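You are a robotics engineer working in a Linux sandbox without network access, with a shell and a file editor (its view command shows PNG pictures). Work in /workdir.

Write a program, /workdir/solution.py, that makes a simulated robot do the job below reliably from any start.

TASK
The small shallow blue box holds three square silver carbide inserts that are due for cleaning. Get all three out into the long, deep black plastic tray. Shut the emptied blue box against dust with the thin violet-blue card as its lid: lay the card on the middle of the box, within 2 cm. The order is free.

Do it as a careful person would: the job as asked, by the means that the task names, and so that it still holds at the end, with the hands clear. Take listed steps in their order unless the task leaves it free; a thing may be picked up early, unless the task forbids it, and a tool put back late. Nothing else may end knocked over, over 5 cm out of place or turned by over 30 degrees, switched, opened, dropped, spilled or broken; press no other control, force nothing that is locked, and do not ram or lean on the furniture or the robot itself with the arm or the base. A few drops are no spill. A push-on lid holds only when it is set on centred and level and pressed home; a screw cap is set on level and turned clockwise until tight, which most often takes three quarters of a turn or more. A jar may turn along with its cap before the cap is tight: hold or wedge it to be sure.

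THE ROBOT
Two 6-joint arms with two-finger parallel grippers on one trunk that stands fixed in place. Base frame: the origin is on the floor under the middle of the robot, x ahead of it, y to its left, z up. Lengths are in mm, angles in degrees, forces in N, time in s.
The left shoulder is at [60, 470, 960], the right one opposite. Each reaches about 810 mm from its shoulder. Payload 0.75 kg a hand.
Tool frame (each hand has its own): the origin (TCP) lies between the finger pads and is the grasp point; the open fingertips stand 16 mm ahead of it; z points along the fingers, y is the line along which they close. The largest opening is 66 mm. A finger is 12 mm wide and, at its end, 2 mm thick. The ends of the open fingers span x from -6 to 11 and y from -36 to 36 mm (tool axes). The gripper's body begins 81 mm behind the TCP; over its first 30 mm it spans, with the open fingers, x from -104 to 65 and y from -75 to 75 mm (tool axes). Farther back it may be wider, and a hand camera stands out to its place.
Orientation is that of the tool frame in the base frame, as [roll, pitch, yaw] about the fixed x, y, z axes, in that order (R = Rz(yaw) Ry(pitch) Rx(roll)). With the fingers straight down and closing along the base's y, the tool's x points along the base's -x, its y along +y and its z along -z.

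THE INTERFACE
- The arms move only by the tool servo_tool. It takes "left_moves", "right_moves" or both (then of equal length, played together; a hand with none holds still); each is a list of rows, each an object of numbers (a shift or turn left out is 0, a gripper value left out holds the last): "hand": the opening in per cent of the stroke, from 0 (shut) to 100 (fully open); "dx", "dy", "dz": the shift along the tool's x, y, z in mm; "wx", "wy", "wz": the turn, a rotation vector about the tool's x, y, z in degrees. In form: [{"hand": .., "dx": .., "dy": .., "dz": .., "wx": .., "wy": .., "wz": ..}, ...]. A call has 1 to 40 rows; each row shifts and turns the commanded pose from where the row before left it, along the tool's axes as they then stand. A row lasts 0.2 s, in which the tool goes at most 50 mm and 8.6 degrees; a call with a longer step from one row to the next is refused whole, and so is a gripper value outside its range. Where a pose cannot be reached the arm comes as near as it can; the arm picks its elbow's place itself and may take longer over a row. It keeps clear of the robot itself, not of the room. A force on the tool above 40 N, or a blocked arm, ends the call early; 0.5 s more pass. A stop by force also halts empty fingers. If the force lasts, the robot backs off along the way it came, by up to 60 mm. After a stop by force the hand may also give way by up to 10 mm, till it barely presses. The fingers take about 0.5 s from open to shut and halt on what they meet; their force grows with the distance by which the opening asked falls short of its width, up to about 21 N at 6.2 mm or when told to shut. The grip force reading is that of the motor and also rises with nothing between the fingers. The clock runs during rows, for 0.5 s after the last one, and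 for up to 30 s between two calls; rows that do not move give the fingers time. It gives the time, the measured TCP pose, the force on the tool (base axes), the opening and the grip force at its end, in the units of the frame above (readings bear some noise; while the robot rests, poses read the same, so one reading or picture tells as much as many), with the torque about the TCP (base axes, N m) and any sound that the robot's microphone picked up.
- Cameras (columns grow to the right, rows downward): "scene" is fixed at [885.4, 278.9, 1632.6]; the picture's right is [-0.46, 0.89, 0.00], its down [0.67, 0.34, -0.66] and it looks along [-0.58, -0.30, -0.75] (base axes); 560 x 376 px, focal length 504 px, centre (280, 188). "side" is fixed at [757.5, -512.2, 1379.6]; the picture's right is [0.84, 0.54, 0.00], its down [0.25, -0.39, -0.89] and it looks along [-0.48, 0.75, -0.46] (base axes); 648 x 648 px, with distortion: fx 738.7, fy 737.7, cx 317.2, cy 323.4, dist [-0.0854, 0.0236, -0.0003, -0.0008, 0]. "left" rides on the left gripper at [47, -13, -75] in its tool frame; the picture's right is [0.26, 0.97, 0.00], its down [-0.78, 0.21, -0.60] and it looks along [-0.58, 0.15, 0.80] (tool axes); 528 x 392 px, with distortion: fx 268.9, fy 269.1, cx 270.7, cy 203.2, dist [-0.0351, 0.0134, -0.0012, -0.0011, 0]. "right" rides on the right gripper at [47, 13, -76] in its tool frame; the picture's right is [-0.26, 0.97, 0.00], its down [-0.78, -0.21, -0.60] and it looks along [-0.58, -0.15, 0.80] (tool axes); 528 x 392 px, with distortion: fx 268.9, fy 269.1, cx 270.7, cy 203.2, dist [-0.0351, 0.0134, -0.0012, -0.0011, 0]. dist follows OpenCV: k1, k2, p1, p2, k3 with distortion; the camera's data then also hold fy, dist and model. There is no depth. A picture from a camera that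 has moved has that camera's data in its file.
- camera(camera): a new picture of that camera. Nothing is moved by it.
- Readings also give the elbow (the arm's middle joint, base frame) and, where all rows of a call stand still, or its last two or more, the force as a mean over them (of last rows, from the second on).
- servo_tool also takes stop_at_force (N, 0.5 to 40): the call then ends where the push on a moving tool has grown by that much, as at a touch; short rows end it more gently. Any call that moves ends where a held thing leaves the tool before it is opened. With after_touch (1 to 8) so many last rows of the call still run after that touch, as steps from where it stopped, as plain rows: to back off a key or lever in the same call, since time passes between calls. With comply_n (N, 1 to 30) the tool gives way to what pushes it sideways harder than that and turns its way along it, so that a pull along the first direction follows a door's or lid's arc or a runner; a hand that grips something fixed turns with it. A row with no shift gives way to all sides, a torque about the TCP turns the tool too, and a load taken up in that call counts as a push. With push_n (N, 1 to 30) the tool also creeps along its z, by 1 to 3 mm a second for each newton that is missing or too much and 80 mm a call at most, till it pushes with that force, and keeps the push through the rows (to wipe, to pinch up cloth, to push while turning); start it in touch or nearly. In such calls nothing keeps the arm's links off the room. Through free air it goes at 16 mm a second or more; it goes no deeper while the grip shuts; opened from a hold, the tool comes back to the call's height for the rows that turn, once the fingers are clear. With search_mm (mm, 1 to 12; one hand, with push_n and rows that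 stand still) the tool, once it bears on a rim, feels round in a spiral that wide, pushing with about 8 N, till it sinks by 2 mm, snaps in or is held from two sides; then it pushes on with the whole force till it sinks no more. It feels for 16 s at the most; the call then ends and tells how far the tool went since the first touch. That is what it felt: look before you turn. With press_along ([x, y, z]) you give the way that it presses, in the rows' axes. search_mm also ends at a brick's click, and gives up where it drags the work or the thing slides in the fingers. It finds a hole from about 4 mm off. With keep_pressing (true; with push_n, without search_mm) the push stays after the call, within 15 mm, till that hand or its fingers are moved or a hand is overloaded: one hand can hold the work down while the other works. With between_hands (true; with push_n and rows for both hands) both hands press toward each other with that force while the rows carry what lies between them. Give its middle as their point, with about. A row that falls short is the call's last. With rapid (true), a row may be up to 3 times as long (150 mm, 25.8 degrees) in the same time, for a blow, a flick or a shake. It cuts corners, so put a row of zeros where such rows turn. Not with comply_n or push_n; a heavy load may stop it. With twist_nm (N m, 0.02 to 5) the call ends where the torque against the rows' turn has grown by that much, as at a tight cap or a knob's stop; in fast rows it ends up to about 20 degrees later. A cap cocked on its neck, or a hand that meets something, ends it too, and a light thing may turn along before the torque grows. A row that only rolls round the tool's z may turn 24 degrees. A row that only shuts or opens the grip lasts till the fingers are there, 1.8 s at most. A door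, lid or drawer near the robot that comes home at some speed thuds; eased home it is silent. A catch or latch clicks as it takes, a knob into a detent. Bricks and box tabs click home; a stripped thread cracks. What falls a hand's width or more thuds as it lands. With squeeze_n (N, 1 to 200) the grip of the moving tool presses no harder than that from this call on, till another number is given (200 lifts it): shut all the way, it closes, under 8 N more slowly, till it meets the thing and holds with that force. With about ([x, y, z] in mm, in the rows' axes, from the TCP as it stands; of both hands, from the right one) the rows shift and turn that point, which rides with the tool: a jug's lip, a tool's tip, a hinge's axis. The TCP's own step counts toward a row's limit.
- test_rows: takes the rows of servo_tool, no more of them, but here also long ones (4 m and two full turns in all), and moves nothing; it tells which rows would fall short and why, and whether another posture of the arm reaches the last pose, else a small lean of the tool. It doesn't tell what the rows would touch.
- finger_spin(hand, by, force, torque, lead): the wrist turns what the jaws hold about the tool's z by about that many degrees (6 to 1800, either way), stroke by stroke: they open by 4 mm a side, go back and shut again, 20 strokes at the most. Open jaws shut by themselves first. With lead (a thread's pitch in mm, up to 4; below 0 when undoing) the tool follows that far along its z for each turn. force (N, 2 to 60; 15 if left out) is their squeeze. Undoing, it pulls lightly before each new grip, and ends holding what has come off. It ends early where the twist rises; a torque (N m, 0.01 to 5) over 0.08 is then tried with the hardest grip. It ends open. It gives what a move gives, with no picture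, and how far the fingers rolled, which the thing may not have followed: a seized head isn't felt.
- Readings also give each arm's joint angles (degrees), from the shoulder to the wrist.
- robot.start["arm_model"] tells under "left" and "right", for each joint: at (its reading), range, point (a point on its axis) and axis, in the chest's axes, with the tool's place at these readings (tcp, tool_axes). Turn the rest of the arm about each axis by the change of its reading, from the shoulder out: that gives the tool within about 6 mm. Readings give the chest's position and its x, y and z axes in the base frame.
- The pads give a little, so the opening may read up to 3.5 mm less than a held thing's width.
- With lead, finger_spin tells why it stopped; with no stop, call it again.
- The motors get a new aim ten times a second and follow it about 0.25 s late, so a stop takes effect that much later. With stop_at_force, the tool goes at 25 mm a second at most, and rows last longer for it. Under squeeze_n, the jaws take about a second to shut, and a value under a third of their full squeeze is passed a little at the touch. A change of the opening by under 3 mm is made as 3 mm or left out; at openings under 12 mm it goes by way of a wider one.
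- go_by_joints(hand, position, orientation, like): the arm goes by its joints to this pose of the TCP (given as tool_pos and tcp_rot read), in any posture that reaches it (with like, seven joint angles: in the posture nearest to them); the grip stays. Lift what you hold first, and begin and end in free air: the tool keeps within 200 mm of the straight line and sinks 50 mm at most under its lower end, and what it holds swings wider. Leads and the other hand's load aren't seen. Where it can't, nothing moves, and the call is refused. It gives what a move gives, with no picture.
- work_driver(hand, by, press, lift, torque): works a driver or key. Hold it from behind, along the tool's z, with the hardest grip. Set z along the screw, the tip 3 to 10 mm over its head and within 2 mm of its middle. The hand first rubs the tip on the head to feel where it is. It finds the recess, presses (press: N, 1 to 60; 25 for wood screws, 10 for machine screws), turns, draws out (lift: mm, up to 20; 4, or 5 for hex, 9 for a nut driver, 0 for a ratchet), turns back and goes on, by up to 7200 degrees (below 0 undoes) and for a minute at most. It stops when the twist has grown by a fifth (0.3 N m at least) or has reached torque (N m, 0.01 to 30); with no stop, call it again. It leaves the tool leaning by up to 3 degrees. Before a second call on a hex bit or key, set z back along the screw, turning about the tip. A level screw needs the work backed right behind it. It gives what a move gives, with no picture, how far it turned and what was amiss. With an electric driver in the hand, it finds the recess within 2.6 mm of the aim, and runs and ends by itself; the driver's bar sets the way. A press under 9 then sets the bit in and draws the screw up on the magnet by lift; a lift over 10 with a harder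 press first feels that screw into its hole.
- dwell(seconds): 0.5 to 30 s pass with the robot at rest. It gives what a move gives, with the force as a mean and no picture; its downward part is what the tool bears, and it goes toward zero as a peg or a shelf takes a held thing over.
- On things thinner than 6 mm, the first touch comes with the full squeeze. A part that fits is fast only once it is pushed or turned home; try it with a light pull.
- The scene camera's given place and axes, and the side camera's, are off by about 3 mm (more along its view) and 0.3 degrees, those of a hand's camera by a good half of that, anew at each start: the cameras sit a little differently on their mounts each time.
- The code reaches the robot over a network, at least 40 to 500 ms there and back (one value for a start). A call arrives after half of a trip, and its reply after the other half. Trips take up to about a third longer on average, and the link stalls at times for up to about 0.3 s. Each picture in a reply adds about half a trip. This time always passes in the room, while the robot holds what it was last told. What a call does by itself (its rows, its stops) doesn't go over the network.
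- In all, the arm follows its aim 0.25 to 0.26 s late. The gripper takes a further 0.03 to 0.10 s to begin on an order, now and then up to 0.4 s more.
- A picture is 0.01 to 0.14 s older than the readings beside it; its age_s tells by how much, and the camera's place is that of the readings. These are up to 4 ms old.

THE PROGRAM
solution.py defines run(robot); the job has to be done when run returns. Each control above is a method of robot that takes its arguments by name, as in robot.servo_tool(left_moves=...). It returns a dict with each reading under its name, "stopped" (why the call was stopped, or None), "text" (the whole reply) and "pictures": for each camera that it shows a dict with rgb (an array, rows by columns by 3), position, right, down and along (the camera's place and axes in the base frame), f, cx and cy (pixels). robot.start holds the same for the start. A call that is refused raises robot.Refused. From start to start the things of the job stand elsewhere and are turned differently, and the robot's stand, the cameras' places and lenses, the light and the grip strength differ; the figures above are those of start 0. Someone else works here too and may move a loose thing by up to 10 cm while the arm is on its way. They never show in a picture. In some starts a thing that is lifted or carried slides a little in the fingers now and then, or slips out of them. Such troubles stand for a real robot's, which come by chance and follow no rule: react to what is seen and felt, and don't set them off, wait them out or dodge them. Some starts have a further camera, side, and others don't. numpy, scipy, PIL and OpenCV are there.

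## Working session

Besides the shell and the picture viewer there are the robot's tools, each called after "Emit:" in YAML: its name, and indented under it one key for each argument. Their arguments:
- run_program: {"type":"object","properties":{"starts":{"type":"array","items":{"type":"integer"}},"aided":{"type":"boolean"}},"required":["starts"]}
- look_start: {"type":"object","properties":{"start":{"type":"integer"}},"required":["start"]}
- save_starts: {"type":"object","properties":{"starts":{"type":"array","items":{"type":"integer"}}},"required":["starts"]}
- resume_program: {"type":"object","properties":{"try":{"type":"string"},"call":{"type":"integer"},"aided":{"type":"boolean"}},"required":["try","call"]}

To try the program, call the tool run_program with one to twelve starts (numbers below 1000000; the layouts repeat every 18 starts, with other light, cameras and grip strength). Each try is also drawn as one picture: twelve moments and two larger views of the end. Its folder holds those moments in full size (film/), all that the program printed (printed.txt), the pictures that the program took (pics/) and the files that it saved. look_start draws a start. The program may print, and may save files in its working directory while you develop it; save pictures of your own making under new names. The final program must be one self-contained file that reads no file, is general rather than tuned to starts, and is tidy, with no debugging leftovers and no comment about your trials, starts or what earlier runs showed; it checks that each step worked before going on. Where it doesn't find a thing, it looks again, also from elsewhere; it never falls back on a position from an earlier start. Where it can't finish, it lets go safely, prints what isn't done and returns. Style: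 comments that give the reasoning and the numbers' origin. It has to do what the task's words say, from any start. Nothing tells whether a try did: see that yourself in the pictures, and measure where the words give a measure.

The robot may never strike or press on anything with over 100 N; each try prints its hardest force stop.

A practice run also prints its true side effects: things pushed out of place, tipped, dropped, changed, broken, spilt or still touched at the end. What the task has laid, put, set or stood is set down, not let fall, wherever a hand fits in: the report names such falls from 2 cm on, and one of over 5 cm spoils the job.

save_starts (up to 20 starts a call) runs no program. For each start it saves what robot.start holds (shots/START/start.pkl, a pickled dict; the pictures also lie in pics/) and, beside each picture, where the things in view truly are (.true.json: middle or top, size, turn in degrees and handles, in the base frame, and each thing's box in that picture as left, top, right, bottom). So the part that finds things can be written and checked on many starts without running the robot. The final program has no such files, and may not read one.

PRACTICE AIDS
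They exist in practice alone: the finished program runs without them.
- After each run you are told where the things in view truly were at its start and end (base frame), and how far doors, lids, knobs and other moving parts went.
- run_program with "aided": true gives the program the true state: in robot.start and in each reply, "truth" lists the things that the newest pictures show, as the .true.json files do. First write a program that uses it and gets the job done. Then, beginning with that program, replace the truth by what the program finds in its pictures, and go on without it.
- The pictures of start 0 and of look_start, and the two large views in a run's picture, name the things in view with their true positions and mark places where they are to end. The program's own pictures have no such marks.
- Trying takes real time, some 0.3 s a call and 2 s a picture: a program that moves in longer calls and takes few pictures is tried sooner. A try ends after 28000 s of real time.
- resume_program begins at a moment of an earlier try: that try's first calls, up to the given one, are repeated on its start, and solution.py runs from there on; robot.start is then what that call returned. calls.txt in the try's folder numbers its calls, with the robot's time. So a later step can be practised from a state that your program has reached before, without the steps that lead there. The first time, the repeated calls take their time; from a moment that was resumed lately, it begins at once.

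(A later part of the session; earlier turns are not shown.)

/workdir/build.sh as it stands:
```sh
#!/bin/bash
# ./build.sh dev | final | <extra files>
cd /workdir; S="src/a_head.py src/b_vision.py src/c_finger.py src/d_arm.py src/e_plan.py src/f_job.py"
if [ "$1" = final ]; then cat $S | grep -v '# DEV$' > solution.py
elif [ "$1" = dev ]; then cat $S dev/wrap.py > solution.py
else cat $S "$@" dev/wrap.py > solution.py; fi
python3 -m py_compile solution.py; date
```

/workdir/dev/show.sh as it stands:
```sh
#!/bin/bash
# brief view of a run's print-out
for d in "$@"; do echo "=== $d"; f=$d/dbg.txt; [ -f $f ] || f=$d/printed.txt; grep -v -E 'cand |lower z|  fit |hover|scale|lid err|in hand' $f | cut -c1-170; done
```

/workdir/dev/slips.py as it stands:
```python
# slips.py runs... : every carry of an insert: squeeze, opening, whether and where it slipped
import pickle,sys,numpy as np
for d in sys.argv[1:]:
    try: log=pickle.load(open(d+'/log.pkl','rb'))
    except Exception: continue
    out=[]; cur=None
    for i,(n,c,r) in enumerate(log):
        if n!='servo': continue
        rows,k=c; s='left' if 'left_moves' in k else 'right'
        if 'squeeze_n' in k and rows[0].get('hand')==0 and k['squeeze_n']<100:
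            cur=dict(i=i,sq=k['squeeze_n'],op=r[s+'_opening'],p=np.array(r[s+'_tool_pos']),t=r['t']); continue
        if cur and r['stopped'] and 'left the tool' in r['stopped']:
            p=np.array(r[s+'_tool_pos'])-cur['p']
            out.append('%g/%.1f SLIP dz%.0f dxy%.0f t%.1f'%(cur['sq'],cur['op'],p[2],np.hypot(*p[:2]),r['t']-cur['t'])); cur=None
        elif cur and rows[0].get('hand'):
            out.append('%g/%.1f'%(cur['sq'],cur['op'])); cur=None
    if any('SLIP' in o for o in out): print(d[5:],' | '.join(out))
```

```bash
cd /workdir; python3 dev/slips.py runs/04[0125]_* runs/034_* | sed 's/SLIP/S/g' | cut -c1-330; dev/show.sh runs/045_start221 | grep -v -E 'tray tray|in tray|STOPPED|down:' | cut -c1-140
```

```text
041_start216 12/13.5 S dz84 dxy142 t10.2 | 12/14.1 S dz22 dxy5 t2.1 | 12/14.1 S dz82 dxy94 t8.4 | 12/14.1 S dz23 dxy5 t2.0 | 12/14.1 | 8/53.6
041_start233 12/14.1 | 12/14.1 S dz85 dxy19 t4.6 | 12/14.1 | 12/14.1 | 8/53.6
041_start250 12/14.2 S dz89 dxy134 t11.2 | 12/13.9 | 12/14.1 | 8/53.7 S dz36 dxy160 t7.9 | 8/53.5
042_start203 12/14.0 | 12/14.0 | 12/14.0 | 8/53.6 S dz32 dxy42 t6.3 | 8/53.6
042_start204 12/14.2 S dz4 dxy136 t16.2 | 12/14.3 S dz84 dxy71 t6.7 | 12/14.0 | 8/57.0 | 8/53.5 | 8/53.6 S dz30 dxy87 t5.9 | 8/53.5 S dz28 dxy130 t6.9 | 8/56.8 S dz28 dxy103 t8.5 | 8/53.4 | 8/62.9 S dz34 dxy7 t4.5 | 8/53.4
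042_start205 12/14.2 S dz90 dxy2 t4.1 | 12/14.2 | 12/14.2 | 12/14.2 S dz86 dxy134 t10.3 | 8/53.5 S dz26 dxy54 t4.1 | 8/53.5 S dz30 dxy7 t2.5 | 8/56.8
042_start206 12/14.1 S dz88 dxy101 t13.9 | 12/14.1 S dz71 dxy13 t3.8 | 12/13.8 S dz85 dxy64 t7.4 | 12/14.1 | 8/64.8
042_start207 12/14.0 S dz84 dxy12 t4.2 | 12/14.0 | 12/14.0 S dz83 dxy104 t10.1 | 12/14.0 | 8/64.5 S dz30 dxy52 t8.0 | 8/64.1
042_start208 12/14.3 | 12/13.9 | 12/14.3 S dz1 dxy114 t25.8 | 8/53.6
042_start210 12/13.9 | 12/14.3 S dz87 dxy135 t8.2 | 12/14.3 | 8/53.4 S dz32 dxy243 t9.7
042_start211 12/14.0 | 12/14.0 S dz30 dxy4 t2.1 | 12/14.0 | 12/14.4 S dz85 dxy7 t3.9 | 12/13.8 S dz62 dxy14 t3.5 | 12/14.0 | 8/53.6
045_start213 12/14.1 S dz42 dxy144 t11.2 | 12/14.1 | 12/14.1 S dz10 dxy132 t14.0 | 8/53.8 S dz31 dxy1 t3.1 | 8/53.6
045_start217 12/14.2 S dz87 dxy10 t4.3 | 12/14.2 S dz86 dxy140 t8.6 | 12/14.3 S dz85 dxy121 t11.0 | 12/13.9 S dz25 dxy1 t2.4 | 6/14.0 | 8/53.7
045_start221 12/14.1 S dz59 dxy16 t4.2 | 12/14.1 | 12/14.1 S dz86 dxy29 t4.8 | 12/14.3 | 12/14.1 S dz88 dxy172 t11.2 | 8/53.9 S dz27 dxy21 t4.9 | 8/55.9 S dz31 dxy43 t10.9 | 8/53.7 S dz28 dxy80 t7.9 | 8/53.5 | 8/60.5 S dz33 dxy6 t5.7 | 8/53.7 S dz29 dxy56 t10.7 | 8/56.3
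045_start222 12/14.2 | 12/13.9 | 12/14.2 S dz29 dxy5 t2.6 | 6/0.0 | 6/14.2 S dz87 dxy14 t4.0 | 12/14.2 S dz67 dxy19 t4.1 | 12/14.2 S dz87 dxy226 t10.0 | 8/53.8 S dz34 dxy118 t5.5 | 8/53.8
045_start226 12/14.3 | 12/14.2 S dz27 dxy4 t2.4 | 12/14.2 | 12/14.3 | 8/53.4
034_start38 12/14.3 | 12/14.3 | 12/14.1 S dz35 dxy127 t13.0 | 8/53.6
034_start39 12/14.4 S dz89 dxy147 t14.1 | 12/14.4 | 12/14.4 S dz82 dxy97 t8.3 | 8/53.6 S dz32 dxy211 t7.5
034_start42 12/14.1 | 12/14.1 | 12/14.1 S dz85 dxy96 t7.3 | 8/53.7
034_start46 12/14.0 | 12/14.0 | 12/14.0 S dz88 dxy118 t13.2 | 8/53.6
034_start48 12/14.1 S dz42 dxy143 t13.2 | 12/14.3 | 12/14.1 S dz86 dxy92 t7.0 | 8/53.5
034_start49 12/14.4 | 12/14.2 S dz84 dxy198 t12.3 | 12/14.2 | 8/53.5
034_start52 12/14.2 | 12/13.5 | 12/13.9 S dz88 dxy93 t11.7 | 8/53.5
=== runs/045_start221
[4] survey tray at (561.6, 111.6, 880.0), turned -84.5 0.86
[4] survey box at (438.0, 28.0, 880.0), turned -88.5 0.72
[4] survey card at (455.4, 176.4, 880.0), turned -88.5 0.81
[10] take insert at (438.6, 29.6, 884.7), turned -0.5 hold(op 23 turn 270 lean 15 roll 0 shift [2.1 0. ] up 0 cost 0.7 short 0.0 None)
[22]   grip 14.1 [438.8  26.5 887.3]
[25] Trying again: a move didn't finish: stopped in row 4 (left hand): the held thing left the tool; the commanded pose is now the measured 
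[35] take insert at (435.7, 5.4, 885.0), turned -0.2 hold(op 23 turn 270 lean 20 roll 0 shift [2.9 0. ] up 0 cost 1.2 short 0.0 None)
[53]   grip 14.1 [438.   -1.  887.9]
[55] drop hold(op 22 turn 0 lean 15 roll 7 shift [-40.  -8.] up 0 cost 2.3 short 0.0 None) [565.9 151.7 883.6]
[74] take insert at (436.6, 30.0, 885.3), turned 8.8 hold(op 23 turn 270 lean 20 roll 0 shift [4.9 0. ] up 0 cost 2.3 short 0.5 insert)
[88]   grip 14.1 [438.3  23.5 887.8]
[91] Trying again: a move didn't finish: stopped in row 7 (left hand): the held thing left the tool; the commanded pose is now the measured 
[99] take insert at (437.8, 42.8, 885.5), turned -0.2 hold(op 20 turn 270 lean 10 roll 0 shift [1.4 0. ] up 0 cost 1.5 short 0.2 box)
[112]   grip 14.3 [437.8  40.  886.4]
[114] drop hold(op 22 turn 0 lean 5 roll 7 shift [-75.  -8.] up 0 cost 2.1 short 0.0 None) [561.  185.3 883.6]
[133] take insert at (435.5, 23.0, 885.7), turned 33.0 FLIPPED hold(op 23 turn 270 lean 15 roll 0 shift [2.1 0. ] up 0 cost 1.0 short 0.0 No
[150]   grip 14.1 [437.6  19.3 886.7]
[152] drop hold(op 22 turn 0 lean 15 roll 7 shift [-10.  -3.] up 0 cost 3.5 short 0.0 None) [564.5 121.5 884.6]
[155] Trying again: a move didn't finish: stopped in row 9 (left hand): the held thing left the tool; the commanded pose is now the measured
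[169] card plan (hold(op 64 turn 0 lean -15 roll 0 shift [-1.5  0. ] up 0 cost 107.9 short 15.2 tray), hold(op 61 turn 180 lean -15 roll 0 s
[169] slide card at (456.5, 178.2, 880.3), turned -90.5 [-21.1  -1.4   0. ] hold(op 0 turn 0 lean 0 roll 0 shift [0. 0.] up 4 cost 0.2 short
[185] card plan (hold(op 64 turn 0 lean -15 roll 0 shift [-1.5  0. ] up 0 cost 1.2 short 0.3 tray), hold(op 61 turn 180 lean -15 roll 0 shif
[185] take card at (439.5, 175.2, 880.0), turned -90.3 hold(op 64 turn 0 lean -15 roll 0 shift [-1.5  0. ] up 0 cost 1.2 short 0.3 tray)
[196]   grip 53.9 [441.9 177.4 881.4]
[197] route [array([435.1,  96.8, 912.6]), array([430.4,  22.3, 912.6])] hold(op 61 turn 180 lean -15 roll 0 shift [-1.5  0. ] up 0 cost 2.7
[199] Trying again: a move didn't finish: stopped in row 8 (left hand): the held thing left the tool; the commanded pose is now the measured
[210] card plan (hold(op 64 turn 180 lean 15 roll 0 shift [1.5 0. ] up 0 cost 2.8 short 0.0 None), hold(op 61 turn 0 lean 15 roll 0 shift [1
[210] take card at (434.1, 159.0, 879.8), turned -114.3 hold(op 64 turn 180 lean 15 roll 0 shift [1.5 0. ] up 0 cost 2.8 short 0.0 None)
[221]   STALL 55.9 [435.1 159.3 881.4]
[222]   grip 53.7 [435.3 159.3 881.5]
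[223] route [array([432. ,  88. , 912.1]), array([430.3,  22.1, 912.1])] hold(op 61 turn 0 lean 15 roll 0 shift [1.5 0. ] up 0 cost 0.7 shor
[225] Trying again: a move didn't finish: stopped in row 26 (left hand): the held thing left the tool; the commanded pose is now the measure
[230]     at box card at (437.2, 110.0, 879.7), turned -159.0 0.89/0.98 [ 0. -0.  0.]
[232]     at box card at (437.2, 110.5, 880.0), turned -159.3 0.94/0.94 [0.3 0.7 0. ]
[238] card plan (hold(op 64 turn 0 lean 10 roll 0 shift [1. 0.] up 0 cost 1.5 short 0.0 None), hold(op 61 turn 0 lean 10 roll 0 shift [1. 0.
[238] take card at (437.2, 110.5, 880.0), turned -159.3 hold(op 64 turn 0 lean 10 roll 0 shift [1. 0.] up 0 cost 1.5 short 0.0 None)
[241]     at box card at (438.1, 109.5, 880.6), turned -159.0 0.92/0.97 [0.  0.5 0. ]
[243]     at box card at (437.9, 109.3, 880.6), turned -158.9 0.95/0.99 [0.  0.5 0. ]
[247]     at box card at (438.2, 109.1, 880.5), turned -158.9 0.94/0.98 [0.1 0.6 0. ]
[248]   grip 53.7 [436.7 106.3 882.2]
[249] route [array([435.9,  66. , 912.5]), array([430.9,  23.1, 912.5])] hold(op 61 turn 0 lean 10 roll 0 shift [1. 0.] up 0 cost 1.7 short 
[252] Trying again: a move didn't finish: stopped in row 5 (left hand): the held thing left the tool; the commanded pose is now the measured
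[257]     at box card at (432.8, 43.3, 900.4), turned -90.3 0.66/0.97 [5.4 1.  0. ]
[257] lid card at (432.8, 43.3, 900.4), turned -90.3 box at (430.9, 24.1, 881.5), turned -90.4 0.04
[257] card plan (hold(op 64 turn 0 lean 5 roll 0 shift [-29.5   0. ] up 0 cost 2.4 short 0.4 box), hold(op 61 turn 180 lean 5 roll 0 shift [
[257] take card at (432.8, 43.3, 900.4), turned -90.3 hold(op 64 turn 0 lean 5 roll 0 shift [-29.5   0. ] up 0 cost 2.4 short 0.4 box)
[261]     at box card at (432.6, 44.5, 897.3), turned -90.4 0.63/1.00 [1.  0.4 0. ]
[263]     at box card at (432.7, 43.9, 897.5), turned -90.2 0.67/0.98 [0.4 0.3 0. ]
[265]     at box card at (432.2, 44.2, 897.2), turned -90.2 0.63/1.00 [0.4 0.3 0. ]
[266]   grip 53.5 [431.2  75.8 891.8]
[267] route [array([426.4, 104.3, 912.5]), array([422. , 132.1, 912.5])] hold(op 61 turn 180 lean 5 roll 0 shift [-29.5   0. ] up 0 cost 2.2
[290] card plan (hold(op 64 turn 180 lean 15 roll 0 shift [1.5 0. ] up 0 cost 2.8 short 0.0 None), hold(op 61 turn 0 lean 15 roll 0 shift [1
[290] take card at (434.8, 159.9, 879.4), turned -114.8 hold(op 64 turn 180 lean 15 roll 0 shift [1.5 0. ] up 0 cost 2.8 short 0.0 None)
[301]   STALL 60.5 [436.8 160.1 881.5]
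[302]   grip 53.7 [436.9 160.1 881.5]
[304] Trying again: a move didn't finish: stopped in row 7 (left hand): the held thing left the tool; the commanded pose is now the measured
[315] card plan (hold(op 64 turn 180 lean 15 roll 0 shift [1.5 0. ] up 0 cost 2.8 short 0.0 None), hold(op 61 turn 0 lean 15 roll 0 shift [1
[315] take card at (433.7, 154.6, 879.5), turned -115.1 hold(op 64 turn 180 lean 15 roll 0 shift [1.5 0. ] up 0 cost 2.8 short 0.0 None)
[326]   grip 53.7 [436.7 155.  881.4]
[327] route [array([432.2,  85.4, 911.8]), array([430.4,  21.2, 911.8])] hold(op 61 turn 0 lean 15 roll 0 shift [1.5 0. ] up 0 cost 0.7 shor
[329] Trying again: a move didn't finish: stopped in row 35 (left hand): the held thing left the tool; the commanded pose is now the measure
[334]     at box card at (433.0, 92.9, 887.9), turned -102.0 0.61/0.85 [3.6 0.9 0. ]
[336]     at box card at (434.3, 93.8, 892.0), turned -99.8 0.78/0.99 [11.9 -0.9  0. ]
[336] lid card at (434.3, 93.8, 892.0), turned -99.8 box at (430.4, 22.7, 880.8), turned -91.4 0.29
[336] slide card at (434.3, 93.8, 892.0), turned -99.8 [ 0.8 32.6  0. ] hold(op 0 turn 0 lean 0 roll 0 shift [0. 0.] up 4 cost 0.2 short 0.0
[339]     at box card at (433.4, 94.3, 890.9), turned -99.7 0.54/0.92 [ 8.9 -2.2  0. ]
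[350]     at box card at (436.3, 119.7, 880.4), turned -96.6 0.70/1.00 [ 0.7 -0.4  0. ]
[352]     at box card at (436.1, 119.2, 879.8), turned -96.6 0.92/1.00 [ 0.1 -0.1  0. ]
[358] card plan (hold(op 64 turn 180 lean 10 roll 0 shift [1. 0.] up 0 cost 2.8 short 0.0 None), hold(op 61 turn 0 lean 10 roll 0 shift [1. 
[358] take card at (436.1, 119.2, 879.8), turned -96.6 hold(op 64 turn 180 lean 10 roll 0 shift [1. 0.] up 0 cost 2.8 short 0.0 None)
[361]     at box card at (435.3, 117.7, 879.8), turned -96.6 0.91/0.99 [0.3 0.4 0. ]
[363]     at box card at (435.1, 117.7, 880.0), turned -96.7 0.95/0.99 [ 0.2 -0.5  0. ]
[369]     at box card at (435.4, 117.3, 879.6), turned -96.6 0.93/1.00 [ 0.1 -0.3  0. ]
[370]   STALL 56.3 [437.1 118.  881.6]
[371]   grip 53.5 [437.5 118.2 881.8]
[372] route [array([433.2,  67.4, 912.1]), array([430.7,  22. , 912.1])] hold(op 61 turn 0 lean 10 roll 0 shift [1. 0.] up 0 cost 1.9 short 
[377]     box below box at (516.7, 47.0, 881.1), turned -79.5 -0.02
[392]     at box card at (430.6, 23.2, 899.2), turned -92.1 0.93/0.95 [3.9 1.1 0. ]
[392] lid card at (430.6, 23.2, 899.2), turned -92.1 box at (430.7, 23.0, 881.1), turned -91.0 -0.01
[393] The inserts lie in the tray and the card lies on the box.
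```

```bash
cd /workdir && ./build.sh final && wc -l solution.py && python -m py_compile solution.py && grep -n "dbg\|DEV\|pickle\|open(" solution.py | head; awk '{ if (length($0) > 125) print FILENAME": "FNR": "length($0) }' solution.py
```

```text
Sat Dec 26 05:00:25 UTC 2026
1781 solution.py
solution.py: 486: 126
solution.py: 896: 135
solution.py: 1042: 127
```

```bash
cd /workdir && sed -n 1,520p solution.py
```

```text
"""Move three carbide inserts from the blue box into the black tray, then shut the box with the card.

Units are mm, degrees, N and s; places are in the base frame unless a comment says otherwise.
"""
from dataclasses import dataclass, replace
from functools import cache
from itertools import pairwise, product

import cv2
import numpy as np
from scipy.spatial.transform import Rotation

UP = np.array([0.0, 0.0, 1.0])


class Trouble(Exception):
    """A step that didn't work."""


# ---------------------------------------------------------------- geometry

def turn(vector):
    """Rotation matrix of a rotation vector in degrees."""
    return cv2.Rodrigues(np.radians(np.array(vector, float)))[0]


def turn_of(matrix):
    """Rotation vector, in degrees, of a rotation matrix."""
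    return Rotation.from_matrix(matrix).as_rotvec(degrees=True)


def unit(vector):
    return vector / max(np.linalg.norm(vector), 1e-9)


def heading(yaw):
    """Level unit vector at this angle from the base's x."""
    return np.array([np.cos(np.radians(yaw)), np.sin(np.radians(yaw)), 0.0])


def wrap(angle, period):
    """The angle brought into +-period/2."""
    return (angle + period / 2) % period - period / 2


def rounded_outline(length, width, radius, z):
    """Points round a rectangle with rounded corners, its length along x."""
    points = []
    for start, sx, sy in ((0, 1, 1), (90, -1, 1), (180, -1, -1), (270, 1, -1)):
        corner = np.array([sx * (length / 2 - radius), sy * (width / 2 - radius), z])
        points += [corner + radius * heading(start + a) for a in (0, 30, 60, 90)]
    return np.array(points)


# ---------------------------------------------------------------- the things

class Kind:
    """Outer measures of a thing, and the convex hull that gives its outline in a picture."""

    def __init__(self, name, length, width, height, corner, sides_show=True):
        self.name, self.length, self.width, self.height, self.corner = name, length, width, height, corner
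        top = rounded_outline(length, width, corner, height)
        self.hull = np.vstack([top - sides_show * height * UP, top])
        self.rim = np.linspace(top, np.roll(top, 1, axis=0), 12).reshape(-1, 3)
        self.period = 90 if length == width else 180


# Measures of the things, with corner radii read off close-up pictures.
BOX = Kind("box", 85.0, 60.0, 16.0, 4.0)
TRAY = Kind("tray", 250.0, 108.0, 69.0, 16.0)
CARD = Kind("card", 96.0, 54.0, 4.0, 0.5)
INSERT = Kind("insert", 15.0, 15.0, 2.4, 0.1, sides_show=False)
WALL = 4.0          # the floors of box and tray are this thick, and their walls no thicker
ROUGH = 20.0        # a fixed camera and a hand's may differ by this much on a thing's place


@dataclass(eq=False)
class Thing:
    """A thing standing level."""

    kind: Kind
    foot: np.ndarray        # the middle of its underside
    yaw: float              # the heading of its length
    score: float = 0.0      # how well it fits the picture that it was found in
    flipped: bool = False   # whether it lies upside down

    def to_base(self, points):
        return np.asarray(points, float) @ turn(UP * self.yaw).T + self.foot

    def to_own(self, points):
        return (np.asarray(points, float) - self.foot) @ turn(UP * self.yaw)

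    def corners(self):
        return self.to_base(self.kind.hull)

    def outside(self, points):
        """Level distance from the thing's outline; below 0 within it."""
        k = self.kind
        beyond = np.abs(self.to_own(points)[..., :2]) - [k.length / 2 - k.corner, k.width / 2 - k.corner]
        return np.linalg.norm(np.maximum(beyond, 0), axis=-1) + np.minimum(beyond.max(-1), 0) - k.corner

    def distance(self, other):
        return np.linalg.norm((self.foot - other.foot)[:2])

    def agrees_with(self, other):
        return self.distance(other) < ROUGH and abs(wrap(self.yaw - other.yaw, self.kind.period)) < 7

    def shifted(self, by):
        return replace(self, foot=self.foot + by)

    def at_height(self, z):
        return self.shifted(UP * (z - self.foot[2]))

    def turned_like(self, other):
        """The same thing, told by that one of its equal headings which is nearest to the other's."""
        return replace(self, yaw=other.yaw + wrap(self.yaw - other.yaw, self.kind.period))



def best_of(things):
    return max(things, key=lambda thing: thing.score)


# ---------------------------------------------------------------- seeing

# The tray and the robot mostly have a quarter of the bench's brightness. The tray's floor, lit by the
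# bench, reaches this share of it, as shadows do.
DARK = 0.62
# The robot's own stand, which is as dark as the tray, ends this far ahead; the bench begins beyond it.
STAND_END = 200.0


class View:
    """A picture with its camera. `hidden` marks the pixels where something known stands in the way."""

    def __init__(self, picture):
        self.rgb = np.ascontiguousarray(picture["rgb"], np.uint8)
        self.position = np.array(picture["position"], float)
        axes = np.column_stack([picture["right"], picture["down"], picture["along"]])
        self.axes = Rotation.from_matrix(axes).as_matrix()
        self.focal = np.array([picture["f"], picture.get("fy", picture["f"])], float)
        self.centre = np.array([picture["cx"], picture["cy"]], float)
        self.dist = np.array(picture.get("dist", np.zeros(5)), float)
        self.smooth = cv2.GaussianBlur(self.rgb.astype(np.float32), (0, 0), 0.7)
        self.hidden = np.zeros(self.rgb.shape[:2], np.uint8)
        # The bench's brightness. Where its red is overexposed, its blue tells it: red is about 1.35 times that.
        # Where the bench is plain white even that falls short, and all that isn't white has to count as dark.
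        red, _, blue = cv2.split(self.smooth)
        self.bright = np.percentile(np.maximum(self.smooth.max(2), 1.35 * blue * (red > 250)), 98)
        if np.mean(blue > 250) > 0.1:
            self.bright = 250 / DARK

    def project(self, points):
        local = (np.asarray(points, float) - self.position) @ self.axes
        depth = np.maximum(local[..., 2], 1.0)
        x, y = local[..., 0] / depth, local[..., 1] / depth
        # The lens polynomial holds only within the picture, whose corners lie at r^2 = 1.7 at most.
        r2 = np.minimum(x * x + y * y, 2.0)
        k1, k2, p1, p2, k3 = self.dist
        gain = 1 + r2 * (k1 + r2 * (k2 + r2 * k3))
        xy = np.clip(x * y, -1, 1)
        u = x * gain + 2 * p1 * xy + p2 * (r2 + 2 * np.minimum(x * x, r2))
        v = y * gain + 2 * p2 * xy + p1 * (r2 + 2 * np.minimum(y * y, r2))
        return np.stack([u, v], -1) * self.focal + self.centre

    def in_front(self, points):
        """Corners of the points' convex hull, cut off 10 mm ahead of the camera: nothing behind it has a pixel."""
        depth = (points - self.position) @ self.axes[:, 2] - 10
        ahead = depth > 0
        share = depth[ahead, None] / (depth[ahead, None] - depth[~ahead])
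        cuts = points[ahead, None] + share[..., None] * (points[~ahead] - points[ahead, None])
        return np.vstack([points[ahead], cuts.reshape(-1, 3)])

    def hide(self, points, margin):
        """Mark the convex hull of these points, grown by a margin in pixels, as hidden."""
        pixels = self.project(self.in_front(points))
        if len(pixels):
            hull = cv2.convexHull(pixels.astype(np.int32))
            cv2.fillConvexPoly(self.hidden, hull, 1)
            cv2.polylines(self.hidden, [hull], True, 1, 2 * margin + 1)

    def shows(self, pixels):
        """Which of an array (rows, columns, 2) of pixel places are in the picture and not hidden."""
        return sample((self.hidden == 0).astype(np.float32), pixels) > 0.99

    def evidence(self, kind):
        """For each pixel: 1 has the thing's colour, -1 has not, 0 may be something in front of it."""
        hue, saturation, value = cv2.split(cv2.cvtColor(self.smooth, cv2.COLOR_RGB2HSV))
        # Under the room's lights the box has a hue of 212 to 217 degrees and the card of 236 to 261.
        blue = (hue > 195) & (hue < 226) & (saturation > 0.27) & (value > 35)
        violet = (hue > 228) & (hue < 285) & (saturation > 0.13) & (value > 60)
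        share = value / self.bright
        dark = (share < DARK) & ~blue & ~violet
        if kind is TRAY:
            # Dark wood has a saturation over 0.5, and the tray has less.
            votes = np.where(dark & (saturation * value < 0.5 * value + 3), np.clip((0.55 - share) / 0.15, 0, 1), -1.0)
        else:
            votes = np.where(dark, 0.0, -1.0)
            patches = cv2.morphologyEx((blue if kind is BOX else violet).astype(np.uint8), cv2.MORPH_OPEN, np.ones((3, 3)))
            # Filling each patch's hull counts the inserts as part of the box.
            for contour in cv2.findContours(patches, cv2.RETR_EXTERNAL, cv2.CHAIN_APPROX_SIMPLE)[0]:
                cv2.fillConvexPoly(votes, cv2.convexHull(contour), 1.0)
        return (votes * (self.hidden == 0)).astype(np.float32)

    def contrast(self, kind, ground=None, log=False):
        """A grey picture in which a thing is bright against its ground: the box, the tray or (None) the bench.

        On the log scale, in per cent, a contrast is the same in the hand's shadow and at any exposure.
        """
        if kind is TRAY:
            # Brightness tells the rim from shadows on the bench, and colour from dark wood beside it.
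            value = self.smooth.max(2)
            value = np.where(self.evidence(TRAY) >= 0, value, np.maximum(value, 0.6 * self.bright))
            return cv2.GaussianBlur(-100 * np.log(value + 10), (0, 0), 0.7)
        if kind is CARD and ground is BOX:
            return 50 * cv2.GaussianBlur(self.evidence(CARD), (0, 0), 0.7)
        on_bench = kind is INSERT and ground is None
        red, _, blue = cv2.split(100 * np.log(self.smooth + 10) if log or on_bench else self.smooth)
        if on_bench:
            # Whatever the camera's colour cast, silver is about 27 % bluer than the bench, and the box over 60 %.
            # A glint is plain white in any camera.
            tint = blue - red
            wood = (self.smooth.max(2) > DARK * self.bright) & (tint < 20)
            silver = np.median(tint[wood]) + 27 if wood.any() else 0
            return -np.abs(tint - silver) * (self.smooth[..., 2] < 253)
        if ground is TRAY:
            return blue
        return red - blue / 2 if ground is BOX else blue - red


def sample(image, pixels):
    """Values of an image at an array (rows, columns, 2) of pixel places; 0 outside it."""
    return cv2.remap(image, np.clip(pixels, -9000, 9000).astype(np.float32), None, cv2.INTER_LINEAR)


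def level_grid(middle, reach, step):
    """Points of a level square grid round a middle; x grows with the column and y with the row."""
    ticks = step * np.arange(-np.ceil(reach / step), np.ceil(reach / step) + 1)
    x, y = np.meshgrid(ticks, ticks)
    return np.stack([x, y, 0 * x], -1) + middle


def stencils(kind, yaw, step, band, hole=0.0):
    """Weights for the mean over a thing's footprint, and for the mean over a band round it."""
    grid = level_grid(np.zeros(3), np.hypot(kind.length, kind.width) / 2 + band, step)
    distance = Thing(kind, np.zeros(3), yaw).outside(grid)
    inner = np.clip(0.5 - distance / step, 0, 1)
    ring = np.clip(0.5 + (band - distance) / step, 0, 1) - inner
    inner *= np.linalg.norm(grid, axis=-1) >= hole
    return inner / inner.sum(), ring / ring.sum()


def footprint_votes(views, kind, grid, levels=(0, 1)):
    """The pictures' evidence that each grid point lies under a thing.

    That is so only if both the point and the one at the thing's height fall within its outline, so
    the lesser vote of the two levels gives the footprint without any smear from perspective.
    """
    votes = 0
    for view in views:
        evidence = view.evidence(kind)
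        votes += np.min([sample(evidence, view.project(grid + UP * level * kind.height)) for level in levels], 0)
    return np.clip(votes, -1, 1)


def locate(views, guess, reach, swing=90, levels=(0, 1)):
    """The best fit of a thing within `reach` and `swing` degrees of a guess; its score is the share seen."""
    kind = guess.kind
    step = kind.width / 30
    grid = level_grid(guess.foot, reach + 0.75 * kind.length, step)
    allowed = ((np.abs(grid - guess.foot).max(-1) <= reach) & (grid[..., 0] > STAND_END)).astype(np.uint8)
    votes = footprint_votes(views, kind, grid, levels)
    # The thing's colour may occur round it, but another colour can't on it: that counts the more.
    inside, around = np.minimum(votes, 2.5 * votes), np.maximum(votes, 0)
    # Where only a part shows, many places fit alike; a slight pull then keeps the guess.
    pull = 0.03 * np.linalg.norm(grid - guess.foot, axis=-1) / reach

    def best_at(yaw):
        inner, ring = stencils(kind, yaw, step, 5 * step)
        scores = cv2.filter2D(inside, -1, inner) - cv2.filter2D(around, -1, ring) - pull
        _, score, _, (column, row) = cv2.minMaxLoc(scores, allowed)
        return Thing(kind, grid[row, column], yaw, score)

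    rough = best_of(map(best_at, guess.yaw + np.arange(-90, 90, 10))).yaw if swing > 10 else guess.yaw
    return best_of(map(best_at, rough + np.linspace(-1, 1, 9) * min(swing, 6)))


def contradicted(view, thing):
    """The share of a thing's visible footprint, its border left out, where another colour shows."""
    grid = level_grid(thing.foot, 0.6 * thing.kind.length, thing.kind.width / 30)
    votes = footprint_votes([view], thing.kind, grid)[thing.outside(grid) < -0.06 * thing.kind.width]
    return (votes < -0.5).sum() / max((np.abs(votes) > 0.5).sum(), 1)


def find_edges(image, pixels, normals, reach):
    """From each pixel, the steepest fall of the image along its normal: its place and its height."""
    offsets = np.arange(-reach, reach + 0.01, 0.25)
    line = pixels[:, None] + normals[:, None] * offsets[None, :, None]
    fall = sample(image, line - normals[:, None]) - sample(image, line + normals[:, None])
    peak = fall.max(1)
    # The centroid of the peak's upper part places the edge to about a tenth of a pixel.
    weight = np.maximum(fall - 0.6 * peak[:, None], 0) * (np.abs(offsets - offsets[fall.argmax(1), None]) < 2)
    shift = (weight * offsets).sum(1) / np.maximum(weight.sum(1), 1e-6)
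    return pixels + normals * shift[:, None], peak


def fit_edges(project, start, spread, guess, edges, normals):
    """Parameters that bring projected points onto their edges, held to `start` within `spread`."""
    x = guess.copy()
    misfit = lambda values: ((project(values) - edges) * normals).sum(1)
    for _ in range(5):
        error = misfit(x)
        slope = np.column_stack([(misfit(x + d) - error) / 0.01 for d in 0.01 * np.eye(len(x))])
        # Cauchy weights drop false edges. Neighbouring points share their errors, so each is
        # trusted to a pixel only.
        weight = 1 / (1 + (error / max(0.4, 1.5 * np.median(np.abs(error)))) ** 2)
        normal = slope.T @ (slope * weight[:, None]) + np.diag(spread ** -2.0)
        x -= np.linalg.solve(normal, slope.T @ (weight * error) + (x - start) / spread ** 2)
    return x, np.abs(misfit(x))


def edge_normals(view, points, ahead):
    """Normals in the picture of edges that run from each point toward the one ahead of it."""
    along = view.project(ahead) - view.project(points)
    return along[:, ::-1] * [1, -1] / np.maximum(np.linalg.norm(along, axis=1, keepdims=True), 1e-9)


def outline_points(view, corners):
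    """Points about 3 px apart along the outline of a convex body, with outward normals in the picture."""
    corners = view.in_front(corners)
    pixels = view.project(corners)
    ring = cv2.convexHull(pixels.astype(np.float32), returnPoints=False).ravel() if len(pixels) else []
    points, ahead = [np.zeros((0, 3))], [np.zeros((0, 3))]
    for a, b in zip(ring, np.roll(ring, -1)):
        length = np.linalg.norm(pixels[b] - pixels[a])
        if length > 8:
            shares = np.linspace(0, 1, min(int(length / 3), 150) + 2)[1:-1, None]
            points.append(corners[a] + shares * (corners[b] - corners[a]))
            ahead.append(points[-1] + 0.001 * (corners[b] - corners[a]))
    return np.vstack(points), edge_normals(view, np.vstack(points), np.vstack(ahead))


# A fit is believed when this share of the visible outline lies on edges.
GOOD_FIT = 0.6


def refine(view, thing, pivot, place=30.0, height=0.01, tilt=0.01, reaches=(10, 6, 3, 2), ground=None):
    """Fit a thing's outline to its edges in one picture, held to the guess within the given spreads.

    The thing stands level, so any tilt that the fit needs is an error in the hand's read
    orientation. Returns the thing, whose score is the share of its visible outline that was found,
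    and the turn about the pivot that puts the view right.
    """
    image = view.contrast(thing.kind, ground)
    start = np.r_[thing.foot, thing.yaw, 0, 0]
    spread = np.array([place, place, height, place / 2, tilt, tilt])

    def as_seen(x, own):
        return (Thing(thing.kind, x[:3], x[3]).to_base(own) - pivot) @ turn([x[4], x[5], 0]) + pivot

    x = start.copy()
    for reach in reaches:
        points, normals = outline_points(view, as_seen(x, thing.kind.hull))
        if len(points) < 12:
            break
        own = Thing(thing.kind, x[:3], x[3]).to_own((points - pivot) @ turn([x[4], x[5], 0]).T + pivot)
        edges, fall = find_edges(image, view.project(points), normals, reach)
        visible = view.shows(edges[:, None] + normals[:, None] * [[-3], [3]]).all(1)
        use = visible & (fall > 8)
        if use.sum() < 12:
            break
        x, error = fit_edges(lambda v: view.project(as_seen(v, own[use])), start, spread, x, edges[use], normals[use])
    else:
        # Inserts show whole; of the larger things a part will do.
        least = 0.8 if thing.kind is INSERT else 0.1 if thing.kind is TRAY else 0.35
        share = (error < reaches[-1] / 2).sum() / max(visible.sum(), least * len(points))
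        return Thing(thing.kind, x[:3], x[3], share), turn([x[4], x[5], 0])
    return Thing(thing.kind, thing.foot, thing.yaw), np.eye(3)


def fit_insert(view, guess, ground):
    """An insert's place from the edges of its upper face; the guess, with no score, where these don't fit.

    Its sides are bevelled, so upside down it shows a face of 13 mm. The fit takes that for a greater
    distance, and is then brought back along the line of sight.
    """
    fitted, _ = refine(view, guess, view.position, height=40.0, reaches=(5, 3, 2), ground=ground)
    eye = view.position - INSERT.height * UP
    scale = (guess.foot[2] - eye[2]) / (fitted.foot[2] - eye[2])
    insert = replace(fitted, foot=eye + scale * (fitted.foot - eye), flipped=scale < 0.96)
    if fitted.score > GOOD_FIT and 0.75 < scale < 1.15 and insert.distance(guess) < 4:
        return insert
    return Thing(INSERT, guess.foot, guess.yaw)


# An insert stands out by about 70 % in the box or the tray and 25 % on the bench; over a third of that must show.
LEAST_CONTRAST = {BOX: 25, TRAY: 25, None: 9}


def find_inserts(view, ground, middle, reach):
    """The inserts within reach of a middle, on the floor of the box or the tray or (ground None) on the bench.

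    Those with no score stand out like an insert, but their outline doesn't fit: they may lie aslant, or be something else.
    """
    kind = ground and ground.kind
    step = 0.75
    grid = level_grid(middle, reach + INSERT.length, step)
    pixels = view.project(grid + UP * INSERT.height)
    seen = view.shows(pixels)
    if ground:
        seen &= ground.outside(grid) < -WALL / 2
    allowed = seen & (np.abs(grid - middle).max(-1) <= reach)
    if not allowed.any():
        return []
    image = sample(view.contrast(INSERT, kind, log=True), pixels)
    blank = np.median(image[seen])
    image[~seen] = blank
    # The stencils leave out the countersunk hole, 9 mm across, through which the ground shows.
    weights = {yaw: np.subtract(*stencils(INSERT, yaw, step, 2.0, 4.5)) for yaw in range(0, 90, 10)}

    def best_at(yaw):
        _, score, _, (column, row) = cv2.minMaxLoc(cv2.filter2D(image, -1, weights[yaw]), allowed.astype(np.uint8))
        return Thing(INSERT, grid[row, column], yaw, score)

    found = []
    for _ in range(12):
        best = best_of(map(best_at, weights))
        if best.score < LEAST_CONTRAST[kind]:
            break
        # Inserts may touch: blanking this one lets its neighbour stand out.
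        image[best.outside(grid) < 0.5] = blank
        allowed &= best.outside(grid) > 4
        found.append(fit_insert(view, best, kind))
    return found


def sure(inserts):
    return [insert for insert in inserts if insert.score > GOOD_FIT]


def same_insert(found, expected, within):
    """Of the inserts found, the one that is this near to an expected one; None if there is none."""
    near = [insert for insert in found if insert.distance(expected) < within]
    return min(sure(near) or near, key=expected.distance).turned_like(expected) if near else None


def fit_tray(view, guess, pivot):
    """The tray's rim in a view from above it, near a guess.

    Shadows and dark things beside the rim make false edges, and a single fit may settle on them.
    Only the true place fits on both sides at once, so the best of several starts is taken; of
    nearly equal ones, the nearest to the guess.
    """
    rough = locate([view], guess, 30, 6)
    starts = [Thing(TRAY, near.to_base([0, side, 0]), guess.yaw + swing)
              for near, side, swing in product((guess, rough), (0, 5, -5), (0, 3, -3))]
    # From so near, the hand's own errors of height and tilt show, and the fit must allow for them.
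    fits = [refine(view, start, pivot, place=5.0, height=4.0, tilt=0.7, reaches=(12, 7, 4, 3))[0] for start in starts]
    return max(fits, key=lambda fit: fit.score - 0.008 * fit.distance(guess)).at_height(guess.foot[2])


# ---------------------------------------------------------------- the gripper

# Three edges of a fingertip that the hand camera sees against the work, triangulated from its
# pictures at several openings. Tool frame, with y counted outward from half the opening.
TIP_EDGES = np.array([[[7.8, 0.0, 16.0], [-2.0, 0.0, 16.0]],
                      [[-2.0, 0.0, 16.0], [-12.8, 3.0, -14.0]],
                      [[13.8, 15.2, -14.0], [7.8, 2.05, 16.0]]])
# The finger's corners at its tip, its knee and its root, in the same frame.
FINGER = np.array([[[7.8, 0, 16], [-2, 0, 16], [-2, 2, 16], [7.8, 2, 16]],
                   [[17, 4, -28], [-18, 4, -28], [-18, 21, -28], [17, 21, -28]],
                   [[27, 4, -52], [-27, 4, -52], [-27, 27, -52], [27, 27, -52]]], float)
# The finger's slide and the rail behind it, which fill the lower corners of the hand camera's pictures.
SLIDE = np.array([[22, 45, -45], [-90, 20, -60], [-90, 120, -60], [0, 120, -45]], float)

# The middle between the two fingertips' ends: the point by which the hand is steered.
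TIP = np.array([2.9, 0.0, 16.0])
TIP_HALF_WIDTH = 4.9
STROKE = 66.0
# The gripper's rail, its middle, the camera and the housing opposite, within the given envelope
# (x from -104 to 65, y within 75): x from, x to, half width, z of the underside.
BODY_PARTS = ((-25, 25, 75, -78), (-30, 30, 50, -78), (40, 65, 25, -70), (-104, -30, 22, -81))
# Points round these parts, at their undersides and 15 and 30 mm farther back.
BODY = np.vstack([np.linspace(a, b, 2 + int(np.abs(np.subtract(a, b)).max() / 6)) + (z - back) * UP - TIP
                  for (low, high, half, z), back in product(BODY_PARTS, (0, 15, 30))
                  for a, b in pairwise([(low, half, 0), (high, half, 0), (high, -half, 0), (low, -half, 0), (low, half, 0)])])


def on_finger(points, opening, side):
    """Tool-frame places of finger points, for the finger on the tool's +y (side 1) or -y (side -1)."""
    return (points + [0, opening / 2, 0]) * [1, side, 1]


@cache
def finger_points(opening):
    """Points on the fingers' surface, from TIP along the tool's axes, close enough to check clearances."""
    rings = [FINGER[0] + share * (FINGER[1] - FINGER[0]) for share in (0, 0.05, 0.15, 0.27, 0.4, 0.6, 0.8)]
    rings += [FINGER[1] + share * (FINGER[2] - FINGER[1]) for share in (0, 0.25, 0.5, 0.75, 1)]
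    rings += [FINGER[2] - [0, 0, back] for back in (8, 16)]
    rings = np.array(rings)
    finger = np.vstack([rings, (rings + np.roll(rings, 1, axis=1)) / 2]).reshape(-1, 3)
    return np.vstack([on_finger(finger, opening, -1), on_finger(finger, opening, 1)]) - TIP


def tip_edge_points(opening):
    """Points along the tip edges of both fingers, each with a second one a little farther along."""
    shares = np.linspace(0.12, 0.88, 10)[:, None]
    points, ahead = [], []
    for side in (-1, 1):
        for a, b in on_finger(TIP_EDGES, opening, side):
            points.append(a + shares * (b - a))
            ahead.append(points[-1] + 0.01 * side * (b - a))
    return np.vstack(points), np.vstack(ahead)


def calibrate(view, opening):
    """Shift and turn a view, given in the tool frame, till the fingertips lie on their edges.

    Returns the share of edge points that fit, on the finger where it is lower.
    """
```

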